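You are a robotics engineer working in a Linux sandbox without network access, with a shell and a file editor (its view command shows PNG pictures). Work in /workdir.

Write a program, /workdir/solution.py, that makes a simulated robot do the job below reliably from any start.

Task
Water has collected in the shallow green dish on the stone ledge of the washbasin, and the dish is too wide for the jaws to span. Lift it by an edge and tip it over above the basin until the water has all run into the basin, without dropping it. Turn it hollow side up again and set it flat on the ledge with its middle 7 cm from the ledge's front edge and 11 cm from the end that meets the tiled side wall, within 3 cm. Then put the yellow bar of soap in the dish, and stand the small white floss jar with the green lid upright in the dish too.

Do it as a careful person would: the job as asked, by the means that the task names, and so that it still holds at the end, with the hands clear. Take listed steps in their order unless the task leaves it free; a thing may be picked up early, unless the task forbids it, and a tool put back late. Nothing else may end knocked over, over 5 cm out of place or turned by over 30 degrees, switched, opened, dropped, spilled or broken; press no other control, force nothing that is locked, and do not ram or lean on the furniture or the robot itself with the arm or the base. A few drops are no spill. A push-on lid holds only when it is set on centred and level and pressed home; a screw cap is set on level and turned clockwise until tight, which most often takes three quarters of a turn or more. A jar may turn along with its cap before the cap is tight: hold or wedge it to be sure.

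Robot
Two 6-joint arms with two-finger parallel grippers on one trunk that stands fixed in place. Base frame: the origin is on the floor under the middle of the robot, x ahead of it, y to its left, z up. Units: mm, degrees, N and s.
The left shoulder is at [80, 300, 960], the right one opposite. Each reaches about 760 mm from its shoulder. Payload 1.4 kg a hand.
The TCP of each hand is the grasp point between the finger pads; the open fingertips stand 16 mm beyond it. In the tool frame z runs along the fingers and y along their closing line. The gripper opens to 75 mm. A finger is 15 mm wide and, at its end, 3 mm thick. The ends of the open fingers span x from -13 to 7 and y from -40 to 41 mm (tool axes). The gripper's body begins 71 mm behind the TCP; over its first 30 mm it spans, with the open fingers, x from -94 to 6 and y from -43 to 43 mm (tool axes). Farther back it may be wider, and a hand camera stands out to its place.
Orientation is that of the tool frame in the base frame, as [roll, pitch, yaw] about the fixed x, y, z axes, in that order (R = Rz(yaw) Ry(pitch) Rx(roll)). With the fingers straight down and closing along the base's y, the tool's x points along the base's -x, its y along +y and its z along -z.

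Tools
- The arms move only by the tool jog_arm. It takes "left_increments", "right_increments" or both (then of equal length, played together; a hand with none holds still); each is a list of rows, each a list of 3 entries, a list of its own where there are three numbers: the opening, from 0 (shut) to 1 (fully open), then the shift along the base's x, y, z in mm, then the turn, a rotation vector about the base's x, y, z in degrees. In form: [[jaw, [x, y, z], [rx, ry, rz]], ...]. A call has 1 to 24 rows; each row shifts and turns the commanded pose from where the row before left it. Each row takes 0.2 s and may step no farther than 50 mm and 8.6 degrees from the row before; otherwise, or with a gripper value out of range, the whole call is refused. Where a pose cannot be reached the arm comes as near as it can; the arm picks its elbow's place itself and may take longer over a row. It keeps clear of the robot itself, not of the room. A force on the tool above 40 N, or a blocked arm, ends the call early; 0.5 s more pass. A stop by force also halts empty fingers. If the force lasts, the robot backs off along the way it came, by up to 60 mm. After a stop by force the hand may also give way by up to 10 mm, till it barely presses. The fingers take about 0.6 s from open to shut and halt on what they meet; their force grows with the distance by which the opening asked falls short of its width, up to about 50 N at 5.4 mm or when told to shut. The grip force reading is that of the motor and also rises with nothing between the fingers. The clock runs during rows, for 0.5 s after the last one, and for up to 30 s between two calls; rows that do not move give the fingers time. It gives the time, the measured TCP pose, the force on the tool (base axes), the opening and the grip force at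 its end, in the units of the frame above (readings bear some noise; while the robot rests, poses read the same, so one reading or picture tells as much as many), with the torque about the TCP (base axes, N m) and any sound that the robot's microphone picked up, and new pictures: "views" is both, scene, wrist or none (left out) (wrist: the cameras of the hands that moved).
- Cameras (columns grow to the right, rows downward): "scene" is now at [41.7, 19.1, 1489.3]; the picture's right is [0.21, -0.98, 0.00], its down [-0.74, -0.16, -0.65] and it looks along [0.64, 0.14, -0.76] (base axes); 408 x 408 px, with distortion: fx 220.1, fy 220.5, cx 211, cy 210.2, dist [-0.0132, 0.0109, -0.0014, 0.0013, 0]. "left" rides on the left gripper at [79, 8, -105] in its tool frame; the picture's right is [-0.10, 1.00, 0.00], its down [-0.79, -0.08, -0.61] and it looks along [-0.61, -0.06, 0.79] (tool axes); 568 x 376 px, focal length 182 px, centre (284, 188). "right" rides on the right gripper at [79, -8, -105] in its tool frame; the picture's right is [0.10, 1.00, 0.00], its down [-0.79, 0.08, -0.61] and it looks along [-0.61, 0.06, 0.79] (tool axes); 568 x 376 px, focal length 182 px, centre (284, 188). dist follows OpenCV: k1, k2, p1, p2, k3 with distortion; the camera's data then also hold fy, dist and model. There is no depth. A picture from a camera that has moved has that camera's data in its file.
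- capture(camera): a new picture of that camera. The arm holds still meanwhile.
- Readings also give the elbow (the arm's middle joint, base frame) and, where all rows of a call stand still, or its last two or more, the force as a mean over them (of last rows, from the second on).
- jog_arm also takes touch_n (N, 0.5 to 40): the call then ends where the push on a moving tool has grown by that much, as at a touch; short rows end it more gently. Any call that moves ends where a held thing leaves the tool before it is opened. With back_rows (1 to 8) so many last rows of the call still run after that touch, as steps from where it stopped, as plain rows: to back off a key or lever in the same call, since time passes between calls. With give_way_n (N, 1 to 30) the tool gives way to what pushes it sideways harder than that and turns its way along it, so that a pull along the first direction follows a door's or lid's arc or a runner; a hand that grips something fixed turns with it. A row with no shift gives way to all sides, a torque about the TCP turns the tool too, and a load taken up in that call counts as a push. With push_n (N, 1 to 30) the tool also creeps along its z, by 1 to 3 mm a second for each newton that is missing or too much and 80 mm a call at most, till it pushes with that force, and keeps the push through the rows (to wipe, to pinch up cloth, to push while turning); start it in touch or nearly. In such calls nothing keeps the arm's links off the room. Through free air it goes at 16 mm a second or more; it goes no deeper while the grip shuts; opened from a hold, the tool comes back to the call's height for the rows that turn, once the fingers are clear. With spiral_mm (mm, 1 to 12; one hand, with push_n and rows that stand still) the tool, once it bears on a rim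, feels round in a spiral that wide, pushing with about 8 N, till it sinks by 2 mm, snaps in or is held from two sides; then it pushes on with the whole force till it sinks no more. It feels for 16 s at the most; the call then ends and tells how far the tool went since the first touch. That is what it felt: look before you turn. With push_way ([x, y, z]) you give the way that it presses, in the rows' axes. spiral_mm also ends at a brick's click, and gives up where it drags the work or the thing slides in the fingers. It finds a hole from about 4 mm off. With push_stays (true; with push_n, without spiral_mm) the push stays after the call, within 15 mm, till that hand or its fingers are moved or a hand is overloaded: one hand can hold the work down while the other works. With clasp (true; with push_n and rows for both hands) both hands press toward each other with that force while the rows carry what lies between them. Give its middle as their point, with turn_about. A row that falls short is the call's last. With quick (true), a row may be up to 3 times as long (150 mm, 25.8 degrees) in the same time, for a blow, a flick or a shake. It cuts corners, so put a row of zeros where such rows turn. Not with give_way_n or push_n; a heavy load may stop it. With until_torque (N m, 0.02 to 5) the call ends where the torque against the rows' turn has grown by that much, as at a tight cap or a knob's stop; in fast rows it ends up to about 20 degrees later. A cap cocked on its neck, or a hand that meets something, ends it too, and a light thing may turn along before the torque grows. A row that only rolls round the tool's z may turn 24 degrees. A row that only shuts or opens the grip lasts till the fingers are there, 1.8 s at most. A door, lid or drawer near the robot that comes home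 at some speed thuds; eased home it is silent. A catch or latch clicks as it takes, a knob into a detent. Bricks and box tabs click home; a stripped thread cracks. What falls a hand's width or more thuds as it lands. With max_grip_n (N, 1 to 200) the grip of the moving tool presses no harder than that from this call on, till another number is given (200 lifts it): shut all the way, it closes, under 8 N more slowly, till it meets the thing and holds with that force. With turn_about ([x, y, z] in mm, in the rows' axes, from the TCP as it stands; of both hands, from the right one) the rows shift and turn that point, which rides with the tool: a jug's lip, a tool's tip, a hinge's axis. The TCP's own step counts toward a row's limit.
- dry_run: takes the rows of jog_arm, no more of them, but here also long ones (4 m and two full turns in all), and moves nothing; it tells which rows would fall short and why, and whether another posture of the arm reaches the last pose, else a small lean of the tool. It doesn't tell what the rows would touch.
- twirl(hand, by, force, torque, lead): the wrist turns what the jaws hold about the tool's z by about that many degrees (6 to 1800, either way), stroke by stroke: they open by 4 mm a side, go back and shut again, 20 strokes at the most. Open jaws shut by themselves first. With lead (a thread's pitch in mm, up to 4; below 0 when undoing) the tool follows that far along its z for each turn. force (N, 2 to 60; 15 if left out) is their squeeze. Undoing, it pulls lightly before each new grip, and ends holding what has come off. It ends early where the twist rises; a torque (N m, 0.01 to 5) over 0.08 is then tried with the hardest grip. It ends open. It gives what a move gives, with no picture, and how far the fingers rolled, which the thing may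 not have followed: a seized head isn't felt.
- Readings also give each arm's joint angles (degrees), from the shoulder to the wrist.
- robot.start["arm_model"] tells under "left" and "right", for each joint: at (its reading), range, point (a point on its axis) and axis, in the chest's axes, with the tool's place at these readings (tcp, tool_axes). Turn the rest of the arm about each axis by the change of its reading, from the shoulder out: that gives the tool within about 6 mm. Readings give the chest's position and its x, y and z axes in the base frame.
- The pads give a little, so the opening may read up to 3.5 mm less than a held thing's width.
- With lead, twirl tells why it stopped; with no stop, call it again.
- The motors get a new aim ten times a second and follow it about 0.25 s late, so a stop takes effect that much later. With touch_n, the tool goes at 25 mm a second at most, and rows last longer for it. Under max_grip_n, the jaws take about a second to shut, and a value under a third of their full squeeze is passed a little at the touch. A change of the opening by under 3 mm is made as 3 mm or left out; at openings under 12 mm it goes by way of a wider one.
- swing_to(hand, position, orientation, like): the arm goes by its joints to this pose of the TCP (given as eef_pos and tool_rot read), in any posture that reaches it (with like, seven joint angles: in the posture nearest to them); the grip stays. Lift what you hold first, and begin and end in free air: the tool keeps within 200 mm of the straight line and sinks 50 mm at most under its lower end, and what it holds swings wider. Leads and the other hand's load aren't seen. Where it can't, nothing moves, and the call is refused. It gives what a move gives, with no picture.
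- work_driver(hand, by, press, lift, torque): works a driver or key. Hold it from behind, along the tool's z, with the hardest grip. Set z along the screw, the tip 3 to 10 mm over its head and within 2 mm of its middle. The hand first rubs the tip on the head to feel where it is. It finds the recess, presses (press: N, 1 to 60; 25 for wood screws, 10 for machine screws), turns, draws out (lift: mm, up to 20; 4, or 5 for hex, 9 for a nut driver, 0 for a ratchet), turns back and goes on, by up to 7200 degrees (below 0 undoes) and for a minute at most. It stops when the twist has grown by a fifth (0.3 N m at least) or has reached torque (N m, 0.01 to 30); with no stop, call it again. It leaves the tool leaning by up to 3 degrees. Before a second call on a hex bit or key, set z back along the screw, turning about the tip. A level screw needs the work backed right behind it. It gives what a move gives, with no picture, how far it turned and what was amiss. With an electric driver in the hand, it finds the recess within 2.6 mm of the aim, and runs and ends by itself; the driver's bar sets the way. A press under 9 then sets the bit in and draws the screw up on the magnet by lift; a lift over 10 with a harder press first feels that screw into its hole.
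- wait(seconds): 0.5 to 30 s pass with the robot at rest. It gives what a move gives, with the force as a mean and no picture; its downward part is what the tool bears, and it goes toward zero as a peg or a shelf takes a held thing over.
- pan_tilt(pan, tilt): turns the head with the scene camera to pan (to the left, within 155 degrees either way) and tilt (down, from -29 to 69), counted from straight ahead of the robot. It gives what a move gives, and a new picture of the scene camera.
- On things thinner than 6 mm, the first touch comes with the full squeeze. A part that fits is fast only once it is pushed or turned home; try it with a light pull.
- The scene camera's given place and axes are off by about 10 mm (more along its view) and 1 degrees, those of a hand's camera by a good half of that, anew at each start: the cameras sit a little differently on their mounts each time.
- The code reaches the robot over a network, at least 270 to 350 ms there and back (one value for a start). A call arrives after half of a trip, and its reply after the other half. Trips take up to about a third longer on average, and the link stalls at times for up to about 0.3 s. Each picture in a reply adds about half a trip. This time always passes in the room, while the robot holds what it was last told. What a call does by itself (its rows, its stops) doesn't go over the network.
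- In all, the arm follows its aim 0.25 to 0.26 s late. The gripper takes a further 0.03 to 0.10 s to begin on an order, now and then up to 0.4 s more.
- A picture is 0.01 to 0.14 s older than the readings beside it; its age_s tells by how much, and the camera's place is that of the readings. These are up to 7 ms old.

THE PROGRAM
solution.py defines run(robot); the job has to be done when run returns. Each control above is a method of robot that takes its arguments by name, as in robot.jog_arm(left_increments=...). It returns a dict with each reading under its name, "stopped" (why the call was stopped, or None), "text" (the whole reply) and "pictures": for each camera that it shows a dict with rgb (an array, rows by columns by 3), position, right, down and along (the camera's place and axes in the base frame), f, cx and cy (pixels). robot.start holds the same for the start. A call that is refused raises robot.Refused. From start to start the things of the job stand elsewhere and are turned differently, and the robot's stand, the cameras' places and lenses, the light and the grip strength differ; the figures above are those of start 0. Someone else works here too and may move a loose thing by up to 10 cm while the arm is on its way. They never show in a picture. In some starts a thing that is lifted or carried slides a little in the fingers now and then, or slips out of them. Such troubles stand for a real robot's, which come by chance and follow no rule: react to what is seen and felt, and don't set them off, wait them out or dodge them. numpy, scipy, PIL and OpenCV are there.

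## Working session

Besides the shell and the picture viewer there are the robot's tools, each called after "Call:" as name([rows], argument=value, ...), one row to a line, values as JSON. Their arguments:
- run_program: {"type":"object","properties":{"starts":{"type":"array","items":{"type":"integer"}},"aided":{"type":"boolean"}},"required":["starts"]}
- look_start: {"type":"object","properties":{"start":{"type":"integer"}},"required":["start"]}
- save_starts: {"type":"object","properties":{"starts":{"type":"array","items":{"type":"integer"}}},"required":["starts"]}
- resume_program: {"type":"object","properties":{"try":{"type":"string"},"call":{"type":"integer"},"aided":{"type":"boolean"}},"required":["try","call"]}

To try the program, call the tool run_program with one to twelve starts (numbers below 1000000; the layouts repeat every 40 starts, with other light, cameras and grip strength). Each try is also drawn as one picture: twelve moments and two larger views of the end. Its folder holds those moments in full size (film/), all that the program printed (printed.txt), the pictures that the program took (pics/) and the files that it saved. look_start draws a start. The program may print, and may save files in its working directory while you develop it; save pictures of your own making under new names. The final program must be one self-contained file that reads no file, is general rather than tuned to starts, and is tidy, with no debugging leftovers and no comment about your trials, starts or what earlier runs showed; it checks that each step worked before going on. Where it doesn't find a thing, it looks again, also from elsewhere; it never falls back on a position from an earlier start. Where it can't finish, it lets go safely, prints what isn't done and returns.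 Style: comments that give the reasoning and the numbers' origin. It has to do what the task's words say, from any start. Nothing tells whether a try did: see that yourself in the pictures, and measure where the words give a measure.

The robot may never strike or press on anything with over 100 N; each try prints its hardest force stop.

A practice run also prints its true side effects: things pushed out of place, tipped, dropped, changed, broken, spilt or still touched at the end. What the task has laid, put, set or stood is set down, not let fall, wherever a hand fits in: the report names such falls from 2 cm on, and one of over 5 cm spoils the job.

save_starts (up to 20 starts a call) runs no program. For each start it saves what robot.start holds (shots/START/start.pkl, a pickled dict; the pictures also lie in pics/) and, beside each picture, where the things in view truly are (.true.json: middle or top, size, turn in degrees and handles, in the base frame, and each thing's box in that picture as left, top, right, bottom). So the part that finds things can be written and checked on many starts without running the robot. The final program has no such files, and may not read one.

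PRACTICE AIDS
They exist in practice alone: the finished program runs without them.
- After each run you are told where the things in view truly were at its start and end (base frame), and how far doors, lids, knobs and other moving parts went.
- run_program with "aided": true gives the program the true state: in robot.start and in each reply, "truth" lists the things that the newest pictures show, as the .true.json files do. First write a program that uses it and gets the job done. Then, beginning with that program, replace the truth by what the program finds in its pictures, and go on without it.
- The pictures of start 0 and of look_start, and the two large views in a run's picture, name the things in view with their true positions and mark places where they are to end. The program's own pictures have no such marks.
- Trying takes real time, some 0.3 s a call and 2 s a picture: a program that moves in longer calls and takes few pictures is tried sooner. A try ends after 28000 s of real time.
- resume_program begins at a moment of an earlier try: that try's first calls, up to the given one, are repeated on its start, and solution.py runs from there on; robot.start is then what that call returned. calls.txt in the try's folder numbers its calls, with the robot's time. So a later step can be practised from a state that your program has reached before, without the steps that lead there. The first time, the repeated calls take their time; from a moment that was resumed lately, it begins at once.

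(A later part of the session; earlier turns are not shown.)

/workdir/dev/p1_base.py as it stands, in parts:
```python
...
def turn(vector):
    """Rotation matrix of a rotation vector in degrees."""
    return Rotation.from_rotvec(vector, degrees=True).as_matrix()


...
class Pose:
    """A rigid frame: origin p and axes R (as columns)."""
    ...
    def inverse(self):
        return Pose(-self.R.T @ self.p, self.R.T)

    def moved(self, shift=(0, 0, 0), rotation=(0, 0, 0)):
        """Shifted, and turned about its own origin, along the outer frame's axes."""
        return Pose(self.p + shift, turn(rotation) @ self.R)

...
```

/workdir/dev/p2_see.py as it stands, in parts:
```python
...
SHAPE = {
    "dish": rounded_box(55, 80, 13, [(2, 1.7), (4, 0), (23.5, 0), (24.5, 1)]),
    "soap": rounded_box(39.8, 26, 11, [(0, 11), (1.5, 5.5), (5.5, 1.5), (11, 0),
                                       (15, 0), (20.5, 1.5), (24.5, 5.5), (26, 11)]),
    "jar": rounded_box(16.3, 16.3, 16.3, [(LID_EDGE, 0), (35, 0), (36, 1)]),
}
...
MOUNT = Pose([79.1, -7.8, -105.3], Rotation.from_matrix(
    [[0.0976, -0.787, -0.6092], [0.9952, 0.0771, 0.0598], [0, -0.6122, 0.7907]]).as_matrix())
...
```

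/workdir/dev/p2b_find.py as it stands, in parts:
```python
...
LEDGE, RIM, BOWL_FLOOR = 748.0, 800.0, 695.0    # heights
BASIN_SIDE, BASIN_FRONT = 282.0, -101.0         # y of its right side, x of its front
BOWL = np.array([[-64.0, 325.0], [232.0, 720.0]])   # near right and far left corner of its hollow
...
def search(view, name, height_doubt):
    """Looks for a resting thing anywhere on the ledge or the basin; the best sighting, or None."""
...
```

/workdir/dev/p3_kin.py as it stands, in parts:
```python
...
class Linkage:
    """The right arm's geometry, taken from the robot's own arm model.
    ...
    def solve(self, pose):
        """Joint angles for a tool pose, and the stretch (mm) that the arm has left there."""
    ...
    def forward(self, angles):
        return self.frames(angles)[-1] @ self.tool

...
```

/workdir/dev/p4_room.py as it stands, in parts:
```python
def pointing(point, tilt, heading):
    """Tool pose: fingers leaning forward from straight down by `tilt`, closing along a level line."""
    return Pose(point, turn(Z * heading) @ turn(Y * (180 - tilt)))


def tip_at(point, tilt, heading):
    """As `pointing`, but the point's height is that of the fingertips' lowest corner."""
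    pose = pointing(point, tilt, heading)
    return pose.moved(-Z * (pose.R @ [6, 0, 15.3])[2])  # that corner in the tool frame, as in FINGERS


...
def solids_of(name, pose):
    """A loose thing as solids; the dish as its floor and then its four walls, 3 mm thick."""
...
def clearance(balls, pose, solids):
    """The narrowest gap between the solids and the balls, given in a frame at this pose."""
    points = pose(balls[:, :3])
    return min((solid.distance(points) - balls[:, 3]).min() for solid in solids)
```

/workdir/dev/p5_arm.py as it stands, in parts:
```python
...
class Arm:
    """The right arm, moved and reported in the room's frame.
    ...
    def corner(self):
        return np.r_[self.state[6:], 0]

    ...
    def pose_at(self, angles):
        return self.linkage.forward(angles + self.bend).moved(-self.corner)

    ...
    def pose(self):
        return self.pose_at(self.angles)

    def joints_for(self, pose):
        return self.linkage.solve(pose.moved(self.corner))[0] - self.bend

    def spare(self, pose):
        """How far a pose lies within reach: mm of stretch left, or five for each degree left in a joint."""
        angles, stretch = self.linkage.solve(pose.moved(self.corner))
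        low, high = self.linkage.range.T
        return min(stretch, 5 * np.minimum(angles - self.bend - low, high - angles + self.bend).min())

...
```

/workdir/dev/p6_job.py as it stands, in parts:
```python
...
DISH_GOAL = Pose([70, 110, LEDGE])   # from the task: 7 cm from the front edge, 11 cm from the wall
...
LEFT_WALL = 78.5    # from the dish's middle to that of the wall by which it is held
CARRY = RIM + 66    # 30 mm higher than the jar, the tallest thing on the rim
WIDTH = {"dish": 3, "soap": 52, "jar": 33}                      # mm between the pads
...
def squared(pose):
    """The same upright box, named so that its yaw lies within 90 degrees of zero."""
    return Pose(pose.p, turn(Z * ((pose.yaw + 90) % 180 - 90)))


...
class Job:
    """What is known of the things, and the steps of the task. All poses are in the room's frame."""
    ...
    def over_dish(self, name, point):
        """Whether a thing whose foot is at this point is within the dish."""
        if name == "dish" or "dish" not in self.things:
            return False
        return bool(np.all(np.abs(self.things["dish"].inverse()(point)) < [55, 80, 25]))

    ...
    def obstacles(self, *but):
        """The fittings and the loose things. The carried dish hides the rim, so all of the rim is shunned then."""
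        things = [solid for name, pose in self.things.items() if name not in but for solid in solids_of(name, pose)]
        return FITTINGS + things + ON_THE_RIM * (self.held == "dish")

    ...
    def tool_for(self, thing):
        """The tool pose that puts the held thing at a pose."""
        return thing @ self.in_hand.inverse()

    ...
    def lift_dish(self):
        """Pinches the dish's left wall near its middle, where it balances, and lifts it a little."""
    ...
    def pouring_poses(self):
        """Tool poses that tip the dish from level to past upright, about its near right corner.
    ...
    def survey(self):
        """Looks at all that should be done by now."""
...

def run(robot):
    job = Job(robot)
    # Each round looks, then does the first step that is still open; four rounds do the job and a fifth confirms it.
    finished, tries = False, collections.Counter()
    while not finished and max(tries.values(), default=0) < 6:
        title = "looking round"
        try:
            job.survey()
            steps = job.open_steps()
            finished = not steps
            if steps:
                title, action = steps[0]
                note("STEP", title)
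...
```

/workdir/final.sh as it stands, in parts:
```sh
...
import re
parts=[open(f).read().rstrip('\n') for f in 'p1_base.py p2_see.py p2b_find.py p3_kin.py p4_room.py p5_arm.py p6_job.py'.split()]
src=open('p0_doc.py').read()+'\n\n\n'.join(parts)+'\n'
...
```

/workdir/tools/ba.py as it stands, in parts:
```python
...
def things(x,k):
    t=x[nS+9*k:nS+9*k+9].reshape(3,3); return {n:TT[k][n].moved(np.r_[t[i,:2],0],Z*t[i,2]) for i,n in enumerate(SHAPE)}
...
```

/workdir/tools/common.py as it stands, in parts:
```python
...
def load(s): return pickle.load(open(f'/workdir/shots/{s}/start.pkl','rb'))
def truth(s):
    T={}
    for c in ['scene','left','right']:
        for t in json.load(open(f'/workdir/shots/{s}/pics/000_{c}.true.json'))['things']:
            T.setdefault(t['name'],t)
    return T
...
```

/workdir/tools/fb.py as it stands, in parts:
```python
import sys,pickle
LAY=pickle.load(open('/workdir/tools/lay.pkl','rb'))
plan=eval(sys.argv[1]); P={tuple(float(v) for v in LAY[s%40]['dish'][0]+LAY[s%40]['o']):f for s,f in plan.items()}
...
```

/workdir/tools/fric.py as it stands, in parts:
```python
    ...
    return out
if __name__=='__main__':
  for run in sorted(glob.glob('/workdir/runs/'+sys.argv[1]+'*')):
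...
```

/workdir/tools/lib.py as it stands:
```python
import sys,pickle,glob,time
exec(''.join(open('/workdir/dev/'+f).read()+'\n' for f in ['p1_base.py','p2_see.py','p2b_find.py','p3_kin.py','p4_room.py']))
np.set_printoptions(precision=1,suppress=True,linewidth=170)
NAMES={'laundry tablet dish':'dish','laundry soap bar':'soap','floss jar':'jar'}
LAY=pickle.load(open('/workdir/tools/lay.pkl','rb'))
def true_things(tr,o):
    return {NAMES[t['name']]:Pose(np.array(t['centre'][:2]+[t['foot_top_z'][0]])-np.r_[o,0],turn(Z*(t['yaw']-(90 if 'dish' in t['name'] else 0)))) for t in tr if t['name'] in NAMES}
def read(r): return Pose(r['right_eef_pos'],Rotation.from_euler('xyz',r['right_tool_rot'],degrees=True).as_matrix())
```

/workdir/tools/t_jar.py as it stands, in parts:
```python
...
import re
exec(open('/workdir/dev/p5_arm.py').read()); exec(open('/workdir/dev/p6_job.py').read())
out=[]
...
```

```bash
cd /workdir/tools; python - <<'P'
from lib import *
import re,os
rows=[]
for run in sorted(glob.glob('/workdir/runs/01[3-8]*')+glob.glob('/workdir/runs/02[12]*')):
    if not os.path.exists(run+'/notes.txt'): continue
    s=int(run.split('start')[1]); txt=open(run+'/notes.txt').read()
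    b=re.findall(r'bend \[([^\]]*)\]',txt); m=re.findall(r'mount \[([^\]]*)\]',txt)
    if len(b)<10 or not m: continue
    st=np.array(b[min(len(b)-1,14)].split(),float); st[6:]-=LAY[s%40]['o']
    rows.append((s,st,np.array(m[-1].split(),float)))
pickle.dump(rows,open('cal.pkl','wb'))
B=np.array([r[1] for r in rows]); M=np.array([r[2] for r in rows])
print(len(rows), B.mean(0), B.std(0), B.min(0), B.max(0), M.mean(0), M.std(0))
print(np.corrcoef(np.c_[B,M].T)[6])
print({k:LAY[k]['o'].tolist() for k in range(40) if LAY[k]['o'][0]>600})
st=pickle.load(open('/workdir/shots/9/start.pkl','rb')); print(Linkage(st).range, Linkage(st).upper, Linkage(st).fore, Linkage(st).link, Linkage(st).cross)
P
```

```text
48 [ 0.2  0.2 -0.1  0.4 -0.2  0.2 -1.2  2.7] [0.3 0.5 1.2 1.9 1.1 2.2 9.  2.3] [ -0.6  -0.7  -3.9  -3.2  -2.6  -4.2 -21.8  -1.1] [ 0.9  1.8  1.6  4.5  2.8  4.5 15.8  6.8] [-0.   0.5  1.8] [5.9 3.5 5.3]
[-0.2  0.2 -0.5 -0.9 -0.1  0.1  1.   0.1 -0.   0.3 -0.2]
{1: [610.0, -280.0], 11: [610.0, -280.0], 23: [610.0, -280.0], 29: [610.0, -330.0], 31: [610.0, -280.0], 35: [610.0, -280.0]}
[[-148.  173.]
 [ -88.  118.]
 [   2.  175.]
 [ -88.   88.]
 [   2.  178.]
 [-118.  118.]] 264.0488969869028 252.2335623980282 73.94760763063572 [ -44.     0.1 -166.3]
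```

```bash
mkdir -p /workdir/tools && cd /workdir/tools && cat > paper.py <<'P'
"""Planning-only simulator: perfect arm, noisy looks."""
import sys,pickle,time,re,io
SRC=''.join(open('/workdir/dev/'+f).read()+'\n\n' for f in ['p1_base.py','p2_see.py','p2b_find.py','p3_kin.py','p4_room.py','p5_arm.py','p6_job.py'])
exec(SRC)
np.set_printoptions(precision=1,suppress=True,linewidth=190)
LAY=pickle.load(open('/workdir/tools/lay.pkl','rb')); CAL=pickle.load(open('/workdir/tools/cal.pkl','rb'))
START=pickle.load(open('/workdir/shots/9/start.pkl','rb'))
NOTES=[]
def _f(a):
    if isinstance(a,(float,np.floating)): return f'{a:.1f}'
    if isinstance(a,(list,tuple)): return '('+' '.join(map(_f,a))+')'
    return str(a)
def note(*a):
    if a[0]!='went': NOTES.append(' '.join(map(_f,a)))
class Bot:
    start=START
    class Refused(Exception): pass
    def wait(s,**k): return None
class PArm(Arm):
    def read(s,reply):
        if reply: Arm.read(s,reply)
    def set(s,pose): s.angles=s.joints_for(pose); s.aim=s.linkage.forward(s.angles); s.width=s.width if s.job.held else s.jaw*75
    def follow(s,steps):
        s.least=min(s.least,*(s.spare(s.pose_at(a)) for a in steps)); s.rows+=len(steps)+2
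        s.set(s.pose_at(steps[-1]).moved(s.rng.normal(0,1.0,3)))
    def nudge(s,shift,rotation=(0,0,0)):
        p=s.pose.moved(shift,rotation); j=s.job
        if j.held:
            low=(p@j.in_hand).p; floor=j.floor(j.held,low)
            if low[2]<floor: p=p.moved(Z*(floor-low[2]))
        s.rows+=5; s.set(p)
    def grip(s,opening,**k):
        s.jaw=float(np.clip(opening/75,0,1)); s.width=opening; s.rows+=3
        if opening==0:
            j=s.job; n=min(j.truth,key=lambda n:np.linalg.norm(j.truth[n]([0,LEFT_WALL*(n=='dish'),20])-s.pose.p)); s.width=WIDTH[n]
class PJob(Job):
    def __init__(s,lay,rng,moves=None):
        Job.__init__(s,Bot()); s.arm=PArm(s.robot); a=s.arm; a.job=s; a.rng=s.rng=rng; a.least=99; a.rows=0
        _,st,m=CAL[rng.integers(len(CAL))]
        a.state=st+np.r_[rng.normal(0,.2,6),lay['o']+rng.normal(0,[4,2])]; a.mount=MOUNT.moved(m+rng.normal(0,1.5,3))
        s.truth={n:squared(Pose([*lay[n][0],(LEDGE if lay[n][0][1]<BASIN_SIDE-5 else RIM)],turn(Z*(0 if n=='jar' else lay[n][1]-90*(n=='dish'))))) for n in SHAPE}
        s.told={}; s.looks=0; s.moves=moves or {}; s.log=[]
    def floor(s,n,p):
        return LEDGE+3*s.over_dish(n,p*[1,1,0]+Z*LEDGE) if p[1]<BASIN_SIDE-5 else RIM
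    def park_left_hand(s): pass
    def get_bearings(s):
        s.arm.set(pointing([490,-120,920]-s.arm.corner,22,3)); s.oriented=True; s.look(seek=SHAPE)
    def check_hold(s): pass
    def take(s,name):
        Job.take(s,name)
        if name=='soap':
            s.in_hand=s.as_taken=s.in_hand@Pose([s.rng.uniform(0,7),0,0])
    def look(s,seek=(),room=False,shot=None):
        s.looks+=1
        for n,p in s.things.items():
            if n in s.told and s.told[n] is not p:
                old=s.truth[n]; d=p.p-old.p
                if n=='dish' and abs(d[2])<1e-9+5 and s.dragged:   # a drag falls short
                    p=p.moved(-d*[1,1,0]*s.rng.uniform(0,.35),Z*s.rng.normal(0,2)); s.dragged=False
                p=p.moved(s.rng.normal(0,1.5,3)*[1,1,0],Z*s.rng.normal(0,1))
                s.truth[n]=Pose([*p.p[:2],s.floor(n,p.p)],turn(Z*p.yaw))
        if s.looks in s.moves: s.moves[s.looks](s)
        seen=set()
        for n,p in s.truth.items():
            if n!=s.held and n not in (s.riders if s.held=='dish' else ()):
                s.things[n]=s.told[n]=squared(p.moved(s.rng.normal(0,[2,1.5,.5]),Z*s.rng.normal(0,1.0)*(n!='jar'))); seen.add(n)
        note('look',s.arm.pose.p,*[(n,s.things[n].p,s.things[n].yaw) for n in sorted(seen)])
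        return seen
    dragged=False
    def drag_dish(s,*a):
        s.log.append('drag'); Job.drag_dish(s,*a); s.dragged=True
def looks_wet(*a): return False
def one(lay,seed,moves=None):
    global Job
    NOTES.clear(); rng=np.random.default_rng(seed); j=PJob(lay,rng,moves)
    keep=globals()['Job']; out=io.StringIO()
    src=SRC[SRC.index('def run(robot):'):].replace('job = Job(robot)','job = robot').replace('default=0) < 6','default=0) < 3')
    env=dict(globals()); exec(src,env)
    with contextlib.redirect_stdout(out): env['run'](j)
    return j,out.getvalue().strip().split('\n')
if __name__=='__main__':
    lays=eval(sys.argv[1]); seeds=eval(sys.argv[2])
    for k in lays:
        res=[]
        for seed in seeds:
            j,out=one(LAY[k],seed*100+k)
            if len(sys.argv)>3: print('\n'.join(NOTES))
            tag=f"{j.log.count('drag')}d{sum(n.startswith('swing') for n in NOTES)}s"
            res.append(tag if out==['Done.'] else f"\n   seed {seed} cx{j.arm.corner[0]-LAY[k]['o'][0]:+.0f} {tag} {sorted(set(o.split(': ')[-1] for o in out[:-1]))} {out[-1][:8]}\n  ")
        print(k,*res,flush=True)
P
time python paper.py '[0,9,35]' 'range(3)'
```

```text
0 0d0s 0d0s 0d0s
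9 
   seed 0 cx+12 0d0s ["the soap can't be reached"] Not done
   0d1s 0d1s
35 3d0s 3d0s 
   seed 2 cx+10 15d0s ["the dish's edge can't be reached"] Not done
  
real	0m22.429s
user	0m22.461s
sys	0m0.059s
```

```bash
cd /workdir/tools; export OMP_NUM_THREADS=1 OPENBLAS_NUM_THREADS=1; (python paper.py 'range(0,40,2)' 'range(10)' > pa.txt 2>&1 &  python paper.py 'range(1,40,2)' 'range(10)' > pb.txt 2>&1; wait); cat pa.txt pb.txt | tr -s ' \n' ' ' | sed -E 's/ ([0-9]+) ([0-9]+d|seed)/\n\1 \2/g' | cut -c1-420
```

```text
0 0d0s 0d0s 0d0s 0d0s 0d0s 0d0s 0d0s 0d0s 0d0s 0d0s
2 1d0s 1d0s 1d0s 1d1s 1d0s 1d0s 1d0s 1d0s 1d0s 1d0s
4 0d0s 0d0s 0d0s 0d0s 0d0s 0d0s 0d0s 1d0s 1d0s 0d0s
6 1d0s 1d0s 1d0s 2d0s 2d0s 2d0s 1d0s 2d0s 1d0s 2d0s
8 0d0s 0d0s 0d0s 0d0s 0d0s 0d0s 0d0s 0d0s 0d0s 0d0s
10 0d0s 0d0s 1d0s 1d0s 0d0s 0d0s 0d0s 0d0s 0d0s 0d0s
12 0d0s 0d0s 0d0s 1d0s 0d0s 0d0s 1d0s 0d0s 0d0s 0d0s
14 1d0s 1d0s 1d0s 0d0s 0d0s 1d0s 0d0s 1d0s 0d0s 0d0s
16 0d0s 0d0s 1d0s 1d0s 0d0s 0d0s 1d0s 1d0s 0d0s 0d0s
18 0d0s 0d0s 0d0s 0d0s 0d0s 0d0s 0d0s 0d0s 0d0s 0d0s
20 0d0s 0d0s 0d0s 0d0s 0d0s 0d0s 0d0s 0d0s 0d0s 0d0s
22 0d0s seed 1 cx-22 0d0s ["the dish can't be tipped over the bowl"] Not done 0d0s 0d0s 0d0s 0d0s 0d0s 0d0s 0d0s 0d0s
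24 0d0s 0d0s 0d0s 0d0s 0d0s 0d0s 0d0s 0d0s 0d0s 0d0s
26 1d0s 2d0s 2d0s 2d0s 2d0s 2d0s 2d0s 2d0s 2d0s 2d0s
28 0d1s 0d1s 0d1s 0d1s 0d1s 0d1s 0d1s 0d1s 0d1s 0d1s
30 0d0s 0d0s 1d0s 1d0s 0d0s 0d0s 0d0s 0d0s 0d0s 0d0s
32 1d0s 1d0s 1d1s 1d0s 2d0s 1d0s 1d1s 1d0s 1d0s 1d0s
34 0d0s 0d0s 0d0s 0d0s 0d0s 0d0s 0d0s 0d0s 0d0s 0d0s
36 2d0s 2d0s 1d0s 2d0s 1d0s 1d0s 1d0s 2d0s 1d0s 2d0s
38 2d0s 1d0s 2d0s 1d0s 1d0s 2d1s 1d0s 2d0s 2d1s 1d0s
1 0d0s 1d0s 1d0s 0d0s 1d0s 0d0s 1d0s 0d1s 0d0s 0d0s
3 0d0s 0d0s 0d0s 0d0s 0d0s 0d0s 0d0s 0d0s 0d0s 0d0s
5 1d0s 1d0s 1d0s 1d0s 1d0s 1d0s 1d0s 1d0s 1d0s 1d0s
7 2d0s 2d0s 2d0s 2d0s 2d0s 2d0s 2d0s 2d0s 2d0s 2d0s
9 seed 0 cx+12 0d0s ["the soap can't be reached"] Not done 0d1s 0d1s 0d1s seed 4 cx+13 0d0s ["the soap can't be reached"] Not done 0d1s 0d1s 0d1s 0d1s 0d1s
11 1d1s 1d0s seed 2 cx+8 2d1s ['the dish is out of reach'] Done. 1d0s 1d0s 1d1s 1d0s 1d0s 1d0s 1d0s
13 1d0s 1d0s 1d0s 1d0s 1d0s 1d0s 1d0s 0d0s 1d0s 1d0s
15 1d0s 1d0s 1d0s 1d0s 1d0s 1d0s 1d0s 1d0s 1d0s 1d0s
17 1d0s 1d0s 1d0s 1d0s 1d0s 1d0s 1d0s 1d0s 1d0s 1d0s
19 0d1s 1d1s 1d1s 1d1s 0d1s 1d1s 0d1s seed 7 cx+21 1d0s ["the soap can't be reached"] Not done 0d1s 0d1s
21 0d0s 0d0s 0d0s 0d0s 0d1s 0d0s 0d0s 0d0s 0d0s 0d0s
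23 0d0s 1d0s 0d0s 0d0s 0d0s 0d0s 0d1s 0d0s 0d0s 0d0s
25 2d0s 2d0s 2d0s 2d0s 2d0s 2d0s 2d0s 2d0s 2d0s 2d0s
27 1d0s 1d0s 1d0s 1d0s 1d0s 1d0s 1d0s 1d0s 1d0s 1d0s
29 2d0s 2d0s 3d0s seed 3 cx+7 15d0s ["the dish's edge can't be reached"] Not done 3d0s 2d0s 3d0s seed 7 cx+14 15d0s ["the dish's edge can't be reached"] Not done seed 8 cx+0 7d0s ["the dish's edge can't be reached"] Done. seed 9 cx+4 15d0s ["the dish's edge can't be reached"] Not done
31 0d0s 0d0s 0d0s 0d0s 0d0s 0d0s 1d0s 0d0s 0d0s 1d0s
33 0d1s 0d0s 0d0s 0d1s 0d0s 0d0s 0d0s 0d0s 0d0s 0d0s
35 3d0s 3d0s seed 2 cx+10 15d0s ["the dish's edge can't be reached"] Not done seed 3 cx+9 15d0s ["the dish's edge can't be reached"] Not done seed 4 cx+7 15d0s ["the dish's edge can't be reached"] Not done seed 5 cx+10 15d0s ["the dish's edge can't be reached"] Not done 2d0s 3d0s 2d0s seed 9 cx+4 15d0s ["the dish's edge can't be reached"] Not done
37 1d1s 0d0s 1d1s 1d0s 1d1s 1d0s 1d1s 1d1s 1d0s 1d1s
39 0d0s 0d0s 0d0s 0d0s 0d0s 1d0s 0d0s 0d0s 0d0s 0d0s 
```

```bash
cd /workdir/tools; cat > t_far.py <<'P'
from paper import *
for k in (9,19):
    j=PJob(LAY[k],np.random.default_rng(0)); a=j.arm; a.state=np.r_[np.zeros(6),LAY[k]['o']+[12,3]]; a.mount=MOUNT
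    j.things=dict(j.truth); j.things['dish']=DISH_GOAL
    balls=j.balls(75); soap=solids_of('soap',Pose()); others=j.obstacles('soap'); tips=balls[:,2]>-8
    left,right=(balls[(balls[:,2]>-60)&(s*balls[:,1]>0)] for s in (1,-1))
    print(k,LAY[k]['o'],j.things['soap'].p,j.things['soap'].yaw)
    for x,z in ((-23,5),(-30,5),(-23,10),(-30,10)):
        print(' x',x,'z',z)
        for skew in range(-10,46,5):
            best=None
            for tilt in range(40,90,2):
                g=tip_at([x,0,z],tilt,skew); g=g@Pose(Y*(clearance(right,g,soap)-clearance(left,g,soap))/2); p=j.things['soap']@g
                ar,ast,ti=clearance(balls[~tips],p,others),clearance(balls,g,soap),clearance(balls[tips],p,others)
                if min(ar-2,ast,ti)>2 and (best is None or a.spare(p)>best[0]): best=(round(a.spare(p)),tilt,round(ar),round(ast,1))
            print('  ',skew,best,end=';')
        print()
P
python t_far.py
```

```text
9 [ 560. -280.] [161. 309. 800.] -10.999999999999998
 x -23 z 5
   -10 (-34, 86, 5, np.float64(9.8));   -5 (-108, 42, 7, np.float64(10.6));   0 (-106, 40, 4, np.float64(11.5));   5 None;   10 None;   15 (-89, 40, 6, np.float64(8.3));   20 (-42, 52, 5, np.float64(6.8));   25 (-25, 56, 5, np.float64(5.3));   30 (17, 72, 5, np.float64(3.7));   35 (-64, 44, 26, np.float64(2.0));   40 None;   45 None;
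 x -30 z 5
   -10 (-30, 84, 7, np.float64(10.2));   -5 (-24, 76, 4, np.float64(11.0));   0 (-101, 40, 4, np.float64(11.5));   5 None;   10 None;   15 (-83, 40, 5, np.float64(9.3));   20 (-36, 52, 5, np.float64(8.1));   25 (-20, 56, 5, np.float64(6.7));   30 (23, 72, 5, np.float64(5.2));   35 (24, 72, 5, np.float64(3.3));   40 None;   45 None;
 x -23 z 10
   -10 (-33, 86, 8, np.float64(9.6));   -5 (-103, 44, 6, np.float64(10.9));   0 (-107, 40, 9, np.float64(11.5));   5 (-100, 40, 8, np.float64(10.9));   10 (-94, 40, 8, np.float64(9.8));   15 (-82, 42, 6, np.float64(8.6));   20 (-36, 54, 5, np.float64(7.2));   25 (-26, 56, 7, np.float64(5.8));   30 (21, 74, 5, np.float64(4.1));   35 (22, 74, 5, np.float64(2.3));   40 None;   45 None;
 x -30 z 10
   -10 (-29, 86, 6, np.float64(10.1));   -5 (-24, 76, 4, np.float64(10.9));   0 (-102, 40, 9, np.float64(11.5));   5 (-95, 40, 8, np.float64(11.0));   10 (-89, 40, 8, np.float64(10.3));   15 (-77, 42, 5, np.float64(9.4));   20 (-31, 54, 4, np.float64(8.3));   25 (-20, 56, 7, np.float64(7.0));   30 (26, 74, 5, np.float64(5.6));   35 (27, 74, 5, np.float64(3.9));   40 (19, 70, 15, np.float64(2.0));   45 None;
19 [ 560. -230.] [129. 307. 800.] -4.0
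 x -23 z 5
   -10 (-75, 54, 6, np.float64(9.4));   -5 (-69, 52, 7, np.float64(10.5));   0 (-59, 52, 7, np.float64(11.5));   5 (-51, 52, 7, np.float64(10.5));   10 (-44, 52, 7, np.float64(9.4));   15 (-32, 54, 5, np.float64(8.2));   20 (24, 76, 5, np.float64(7.0));   25 (25, 74, 8, np.float64(5.5));   30 (24, 72, 9, np.float64(3.7));   35 (-58, 44, 23, np.float64(2.0));   40 None;   45 None;
 x -30 z 5
   -10 (-97, 44, 6, np.float64(10.1));   -5 (-64, 52, 6, np.float64(10.8));   0 (-54, 52, 7, np.float64(11.5));   5 (-46, 52, 7, np.float64(10.8));   10 (-39, 52, 7, np.float64(10.1));   15 (-27, 54, 5, np.float64(9.1));   20 (36, 82, 4, np.float64(8.1));   25 (36, 78, 6, np.float64(6.8));   30 (33, 74, 8, np.float64(5.2));   35 (30, 72, 8, np.float64(3.3));   40 None;   45 None;
 x -23 z 10
   -10 (-70, 56, 5, np.float64(9.8));   -5 (-64, 54, 7, np.float64(10.8));   0 (-54, 54, 7, np.float64(11.5));   5 (-46, 54, 7, np.float64(10.8));   10 (-39, 54, 7, np.float64(9.9));   15 (-27, 56, 4, np.float64(8.7));   20 (27, 78, 5, np.float64(7.1));   25 (28, 76, 6, np.float64(5.8));   30 (27, 74, 8, np.float64(4.1));   35 (28, 74, 5, np.float64(2.3));   40 None;   45 None;
 x -30 z 10
   -10 (-92, 46, 5, np.float64(10.3));   -5 (-59, 54, 6, np.float64(11.0));   0 (-49, 54, 7, np.float64(11.5));   5 (-40, 54, 7, np.float64(11.0));   10 (-33, 54, 7, np.float64(10.3));   15 (-21, 56, 5, np.float64(9.4));   20 (37, 82, 4, np.float64(8.2));   25 (37, 78, 7, np.float64(7.0));   30 (36, 76, 6, np.float64(5.6));   35 (33, 74, 7, np.float64(3.9));   40 (24, 70, 14, np.float64(2.0));   45 None;
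```

```bash
cd /workdir/tools; cat > t_pour.py <<'P'
from paper import *
j,out=one(LAY[22],122); a=j.arm
print(out[:2], a.state, a.mount.p-MOUNT.p); print('\n'.join(n[:150] for n in NOTES[:12]))
# what limits the pour?
rng=np.random.default_rng(122); j=PJob(LAY[22],rng); j.survey(); j.lift_dish(); a=j.arm
sp=a.spare
def spy(p):
    ang,st=a.linkage.solve(p.moved(a.corner)); lo,hi=a.linkage.range.T; m=np.minimum(ang-a.bend-lo,hi-ang+a.bend)
    L.append((round((p@j.in_hand).lean),round(st),m.round().astype(int).tolist())); return sp(p)
L=[]; a.spare=spy
try: j.pouring_poses()
except Setback as e: print(e)
for x,y in zip(L,L[1:]+[(0,)]):
    if y[0]==0: print(x)
P
python t_pour.py
```

```text
["pouring the water out: the dish can't be tipped over the bowl", "pouring the water out: the dish can't be tipped over the bowl"] [   0.8   -0.1    1.7    3.6    1.6   -0.2  537.5 -330.2] [ 4.4 -1.1  4.7]
look [-47.5 210.2 920. ] (dish [ 89.3  92.7 746.9] 0.0) (jar [-80.8 380.9 800.1] -0.0) (soap [ 69.6 308.7 800.8] 4.8)
travel None 15 88.1
look [-31.2 149.3 906.2] (dish [ 89.8  93.4 747.3] 0.3) (jar [-76.8 375.7 800. ] -0.0) (soap [ 63.9 313.3 800.1] 6.8)
STEP pouring the water out
choose dish (15.7 [-4.  78.5 21.1] 49.0 -0.0 103.8)
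travel None 15 43.1
look [ 85.2 171.  810.9] (dish [ 87.4  93.7 747.6] -1.1) (jar [-77.6 378.3 799.5] -0.0) (soap [ 64.6 309.7 799.9] 6.5)
off [ 0.  -0.   1.3] [-0.  0. -0.]
look [ 84.9 172.2 770. ] (dish [ 88.2  93.  748. ] -0.4) (jar [-79.7 378.6 799.6] -0.0) (soap [ 65.5 312.7 800.6] 8.1)
grip 3
travel None 18.3 19.7
SETBACK pouring the water out the dish can't be tipped over the bowl
the dish can't be tipped over the bowl
(100, 138, [138, 61, 77, 3, 82, 29])
(100, 139, [138, 61, 77, 3, 82, 29])
(100, 140, [138, 61, 77, 3, 82, 29])
(100, 141, [138, 61, 76, 2, 82, 29])
(100, 142, [138, 61, 76, 2, 82, 29])
(100, 143, [138, 61, 76, 2, 82, 29])
(100, 144, [138, 61, 75, 2, 82, 29])
(100, 144, [138, 62, 75, 2, 82, 29])
(95, 149, [137, 63, 74, 3, 83, 35])
(100, 146, [138, 62, 74, 1, 82, 29])
```

```bash
cd /workdir/tools; cat > t_pour2.py <<'P'
from paper import *
j=PJob(LAY[22],np.random.default_rng(0)); a=j.arm; j.things={}; j.held='dish'
lip=np.array([-45,-76,25]); tips=[0,15,30,60,90,115]
def path(headings,slants,depth=85,far=80):
    out=[]
    for tip in range(0,116,5):
        R=turn(Z*np.interp(tip,tips,headings))@turn(tip*turn(-Z*np.interp(tip,tips,slants))@X)
        inward=[np.interp(tip,[40,110],e) for e in ([depth,far],[depth+10,120])]
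        out.append((tip,j.tool_for(Pose(np.r_[BOWL[0]+inward,max(RIM+5,CARRY+2-2*tip)]-R@lip,R))))
    return out
def show(H,S,far=80):
    print(H,S,far)
    for corner in ((538,-330),(560,-280),(560,-230),(620,-280)):
      for tilt in (43,55):
        a.state=np.r_[np.zeros(6),corner]; a.mount=MOUNT; j.in_hand=tip_at([-4,LEFT_WALL,6.5],tilt,0).inverse()
        P=path(H,S,far=far); A=np.array([a.joints_for(p) for _,p in P]); st=np.array([a.linkage.solve(p.moved(a.corner))[1] for _,p in P])
        cl=[clearance(j.balls(3),p,j.obstacles()) for _,p in P]
        print('  ',corner,tilt,'pitch',A[12::2,3].round().astype(int),int(A[-1,3]),'yaw',int(A[:,4].min()),int(A[:,4].max()),'roll',int(A[:,5].min()),int(A[:,5].max()),'st',int(st[:12].min()),int(st[12:].min()),'cl',int(min(cl[:8])),int(min(cl[8:])))
show([85,78,66,38,8,-15],[35,35,35,32,18,0])
show([85,78,66,38,16,0],[35,35,35,32,18,0])
show([85,78,66,38,8,-15],[35,35,35,28,10,-8])
show([85,78,66,38,8,-15],[35,35,35,32,18,0],110)
P
python t_pour2.py
```

```text
[85, 78, 66, 38, 8, -15] [35, 35, 35, 32, 18, 0] 80
   (538, -330) 43 pitch [-47 -56 -65 -75 -80 -86] -89 yaw 53 90 roll -29 107 st 64 110 cl -13 -4
   (538, -330) 55 pitch [-63 -68 -74 -79 -82 -84] -85 yaw 52 106 roll -26 106 st 105 125 cl -13 -4
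   (560, -280) 43 pitch [-37 -46 -56 -65 -71 -76] -79 yaw 55 94 roll -28 106 st 15 61 cl -13 -4
   (560, -280) 55 pitch [-53 -58 -64 -70 -72 -75] -76 yaw 54 109 roll -24 105 st 56 75 cl -13 -4
   (560, -230) 43 pitch [-28 -37 -47 -57 -63 -69] -72 yaw 58 98 roll -25 104 st -20 27 cl -13 -4
   (560, -230) 55 pitch [-44 -49 -55 -61 -64 -67] -68 yaw 57 113 roll -21 104 st 21 39 cl -13 -4
   (620, -280) 43 pitch [-23 -33 -43 -53 -58 -63] -65 yaw 52 90 roll -32 107 st -28 15 cl -13 -4
   (620, -280) 55 pitch [-41 -46 -52 -57 -60 -62] -63 yaw 51 105 roll -27 106 st 12 30 cl -13 -4
[85, 78, 66, 38, 16, 0] [35, 35, 35, 32, 18, 0] 80
   (538, -330) 43 pitch [-47 -56 -65 -73 -78 -81] -82 yaw 53 76 roll -29 113 st 64 91 cl -13 -4
   (538, -330) 55 pitch [-63 -69 -74 -79 -80 -80] -80 yaw 52 92 roll -26 111 st 105 113 cl -13 -4
   (560, -280) 43 pitch [-37 -46 -55 -64 -68 -70] -71 yaw 55 80 roll -28 112 st 15 50 cl -13 -4
   (560, -280) 55 pitch [-53 -59 -64 -69 -70 -70] -69 yaw 54 95 roll -24 110 st 56 70 cl -13 -4
   (560, -230) 43 pitch [-28 -37 -47 -56 -60 -62] -62 yaw 58 84 roll -25 110 st -20 25 cl -13 -4
   (560, -230) 55 pitch [-44 -50 -55 -61 -62 -62] -62 yaw 57 99 roll -21 109 st 21 39 cl -13 -4
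   (620, -280) 43 pitch [-23 -32 -42 -50 -52 -51] -43 yaw 52 76 roll -32 113 st -28 -1 cl -13 -4
   (620, -280) 55 pitch [-41 -46 -52 -57 -57 -55] -54 yaw 51 91 roll -27 111 st 12 19 cl -13 -4
[85, 78, 66, 38, 8, -15] [35, 35, 35, 28, 10, -8] 80
   (538, -330) 43 pitch [-42 -48 -55 -63 -68 -74] -76 yaw 53 77 roll -29 116 st 64 97 cl -13 -3
   (538, -330) 55 pitch [-58 -61 -64 -67 -69 -71] -72 yaw 52 92 roll -26 114 st 105 116 cl -13 -3
   (560, -280) 43 pitch [-31 -38 -45 -53 -58 -63] -65 yaw 55 80 roll -28 115 st 15 51 cl -13 -3
   (560, -280) 55 pitch [-48 -51 -54 -57 -59 -61] -62 yaw 54 96 roll -24 114 st 56 68 cl -13 -3
   (560, -230) 43 pitch [-21 -29 -36 -45 -50 -55] -57 yaw 58 84 roll -25 114 st -20 18 cl -13 -3
   (560, -230) 55 pitch [-39 -41 -45 -49 -51 -53] -54 yaw 57 100 roll -21 113 st 21 33 cl -13 -3
   (620, -280) 43 pitch [-13 -21 -29 -37 -41 -44] -44 yaw 52 77 roll -32 115 st -28 3 cl -13 -3
   (620, -280) 55 pitch [-35 -37 -40 -44 -45 -46] -47 yaw 51 92 roll -27 114 st 12 21 cl -13 -3
[85, 78, 66, 38, 8, -15] [35, 35, 35, 32, 18, 0] 110
   (538, -330) 43 pitch [-46 -54 -63 -71 -76 -81] -83 yaw 53 89 roll -29 107 st 64 102 cl -13 -4
   (538, -330) 55 pitch [-62 -67 -71 -76 -78 -79] -80 yaw 52 104 roll -26 107 st 105 113 cl -13 -4
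   (560, -280) 43 pitch [-36 -44 -52 -61 -66 -70] -72 yaw 55 92 roll -28 106 st 15 54 cl -13 -4
   (560, -280) 55 pitch [-52 -56 -61 -66 -67 -69] -70 yaw 54 107 roll -24 106 st 56 66 cl -13 -4
   (560, -230) 43 pitch [-25 -34 -43 -52 -58 -62] -64 yaw 58 96 roll -25 105 st -20 21 cl -13 -4
   (560, -230) 55 pitch [-42 -46 -51 -56 -59 -60] -62 yaw 57 111 roll -21 105 st 21 31 cl -13 -4
   (620, -280) 43 pitch [-19 -28 -37 -46 -50 -53] -53 yaw 52 89 roll -32 107 st -28 8 cl -13 -4
   (620, -280) 55 pitch [-39 -42 -47 -51 -52 -53] -54 yaw 51 104 roll -27 107 st 12 19 cl -13 -4
```

```bash
cd /workdir/tools; grep -h -o -E '\] pour [0-9]+ [0-9]+' ../runs/0{17,18,21,22}*/notes.txt | sort | uniq -c; python - <<'P'
import glob,re,numpy as np
np.set_printoptions(precision=0,suppress=True)
for run in sorted(glob.glob('/workdir/runs/01[78]*')+glob.glob('/workdir/runs/02[12]*')):
    if '435' in run: continue
    L=open(run+'/notes.txt').read().split('\n'); last=None; pend=None; out=[]
    for l in L:
        m=re.search(r'look .*dish: \(\[([^\]]*)\] (\S+)',l)
        if m:
            last=np.array(m[1].split(),float)[:2]
            if pend is not None: out.append(f'{pend[0]}->{pend[1]} got {last} yaw {m[2]} dz {pend[2]}'); pend=None
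        m=re.search(r'drag (\d+) \[([^\]]*)\] \[([^\]]*)\]',l)
        if m: pend=(last,np.array(m[2].split(),float)[:2],m[3].split()[2])
    if out: print(run[-10:].split('t')[-1],' | '.join(out))
P
```

```text
      6 ] pour 55 24
      9 ] pour 60 24
     11 ] pour 65 24
     13 ] pour 70 24
      9 ] pour 75 24
      6 ] pour 80 24
     75 ] pour 85 24
51 [153. 135.]->[ 62. 139.] got [ 95. 141.] yaw -4.37 dz 1.3
65 [156. 196.]->[ 62. 190.] got [ 83. 188.] yaw -1.66 dz 11.8 | [ 82. 191.]->[ 83. 132.] got [ 81. 136.] yaw 1.49 dz -0.5
77 [174.  89.]->[62. 95.] got [75. 92.] yaw -0.86 dz 11.8
78 [115. 182.]->[116. 132.] got [113. 148.] yaw 1.39 dz -2.4
1017 [ 82. 178.]->[ 82. 132.] got [ 80. 136.] yaw 1.47 dz -0.2
12472 [163. 166.]->[ 62. 162.] got [ 78. 164.] yaw -1.23 dz 10.9
7266 [123. 196.]->[ 62. 188.] got [ 74. 185.] yaw -1.96 dz 9.7 | [ 73. 192.]->[ 74. 132.] got [ 72. 134.] yaw 1.22 dz -0.5
8307 [133. 157.]->[ 62. 157.] got [ 76. 159.] yaw -0.91 dz 11.8
9349 [101. 194.]->[ 62. 190.] got [ 72. 187.] yaw -0.68 dz 10.2 | [ 73. 191.]->[ 72. 132.] got [ 69. 133.] yaw 1.25 dz 0.1
100001 [109. 102.]->[62. 99.] got [73. 97.] yaw -1.08 dz 9.7
200002 [ 67. 182.]->[ 70. 132.] got [ 68. 134.] yaw 1.92 dz 0.4
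500006 [114. 163.]->[ 62. 163.] got [ 75. 163.] yaw -1.27 dz 8.4 | [ 78. 163.]->[ 75. 132.] got [ 74. 141.] yaw -0.10 dz 0.9
555025 [158. 197.]->[ 62. 190.] got [ 84. 189.] yaw -1.31 dz 13.4 | [ 85. 193.]->[ 84. 132.] got [ 82. 138.] yaw 0.92 dz -0.3
600007 [159. 182.]->[ 62. 178.] got [ 80. 176.] yaw -0.72 dz 12.8 | [ 81. 179.]->[ 80. 132.] got [ 78. 134.] yaw 0.24 dz -0.2
800013 [170. 117.]->[ 62. 119.] got [ 80. 121.] yaw -2.13 dz 11.5
165 [188. 157.]->[ 62. 151.] got [ 77. 151.] yaw -1.37 dz 11.3
335 [ 99. 199.]->[ 95. 132.] got [ 94. 145.] yaw 1.78 dz -1.3
476 [183. 167.]->[ 62. 162.] got [ 85. 160.] yaw -5.14 dz 10.7 | [ 85. 161.]->[ 85. 132.] got [ 84. 137.] yaw -2.96 dz -1.6
558 [116. 182.]->[115. 132.] got [112. 146.] yaw 2.31 dz -1.3
```

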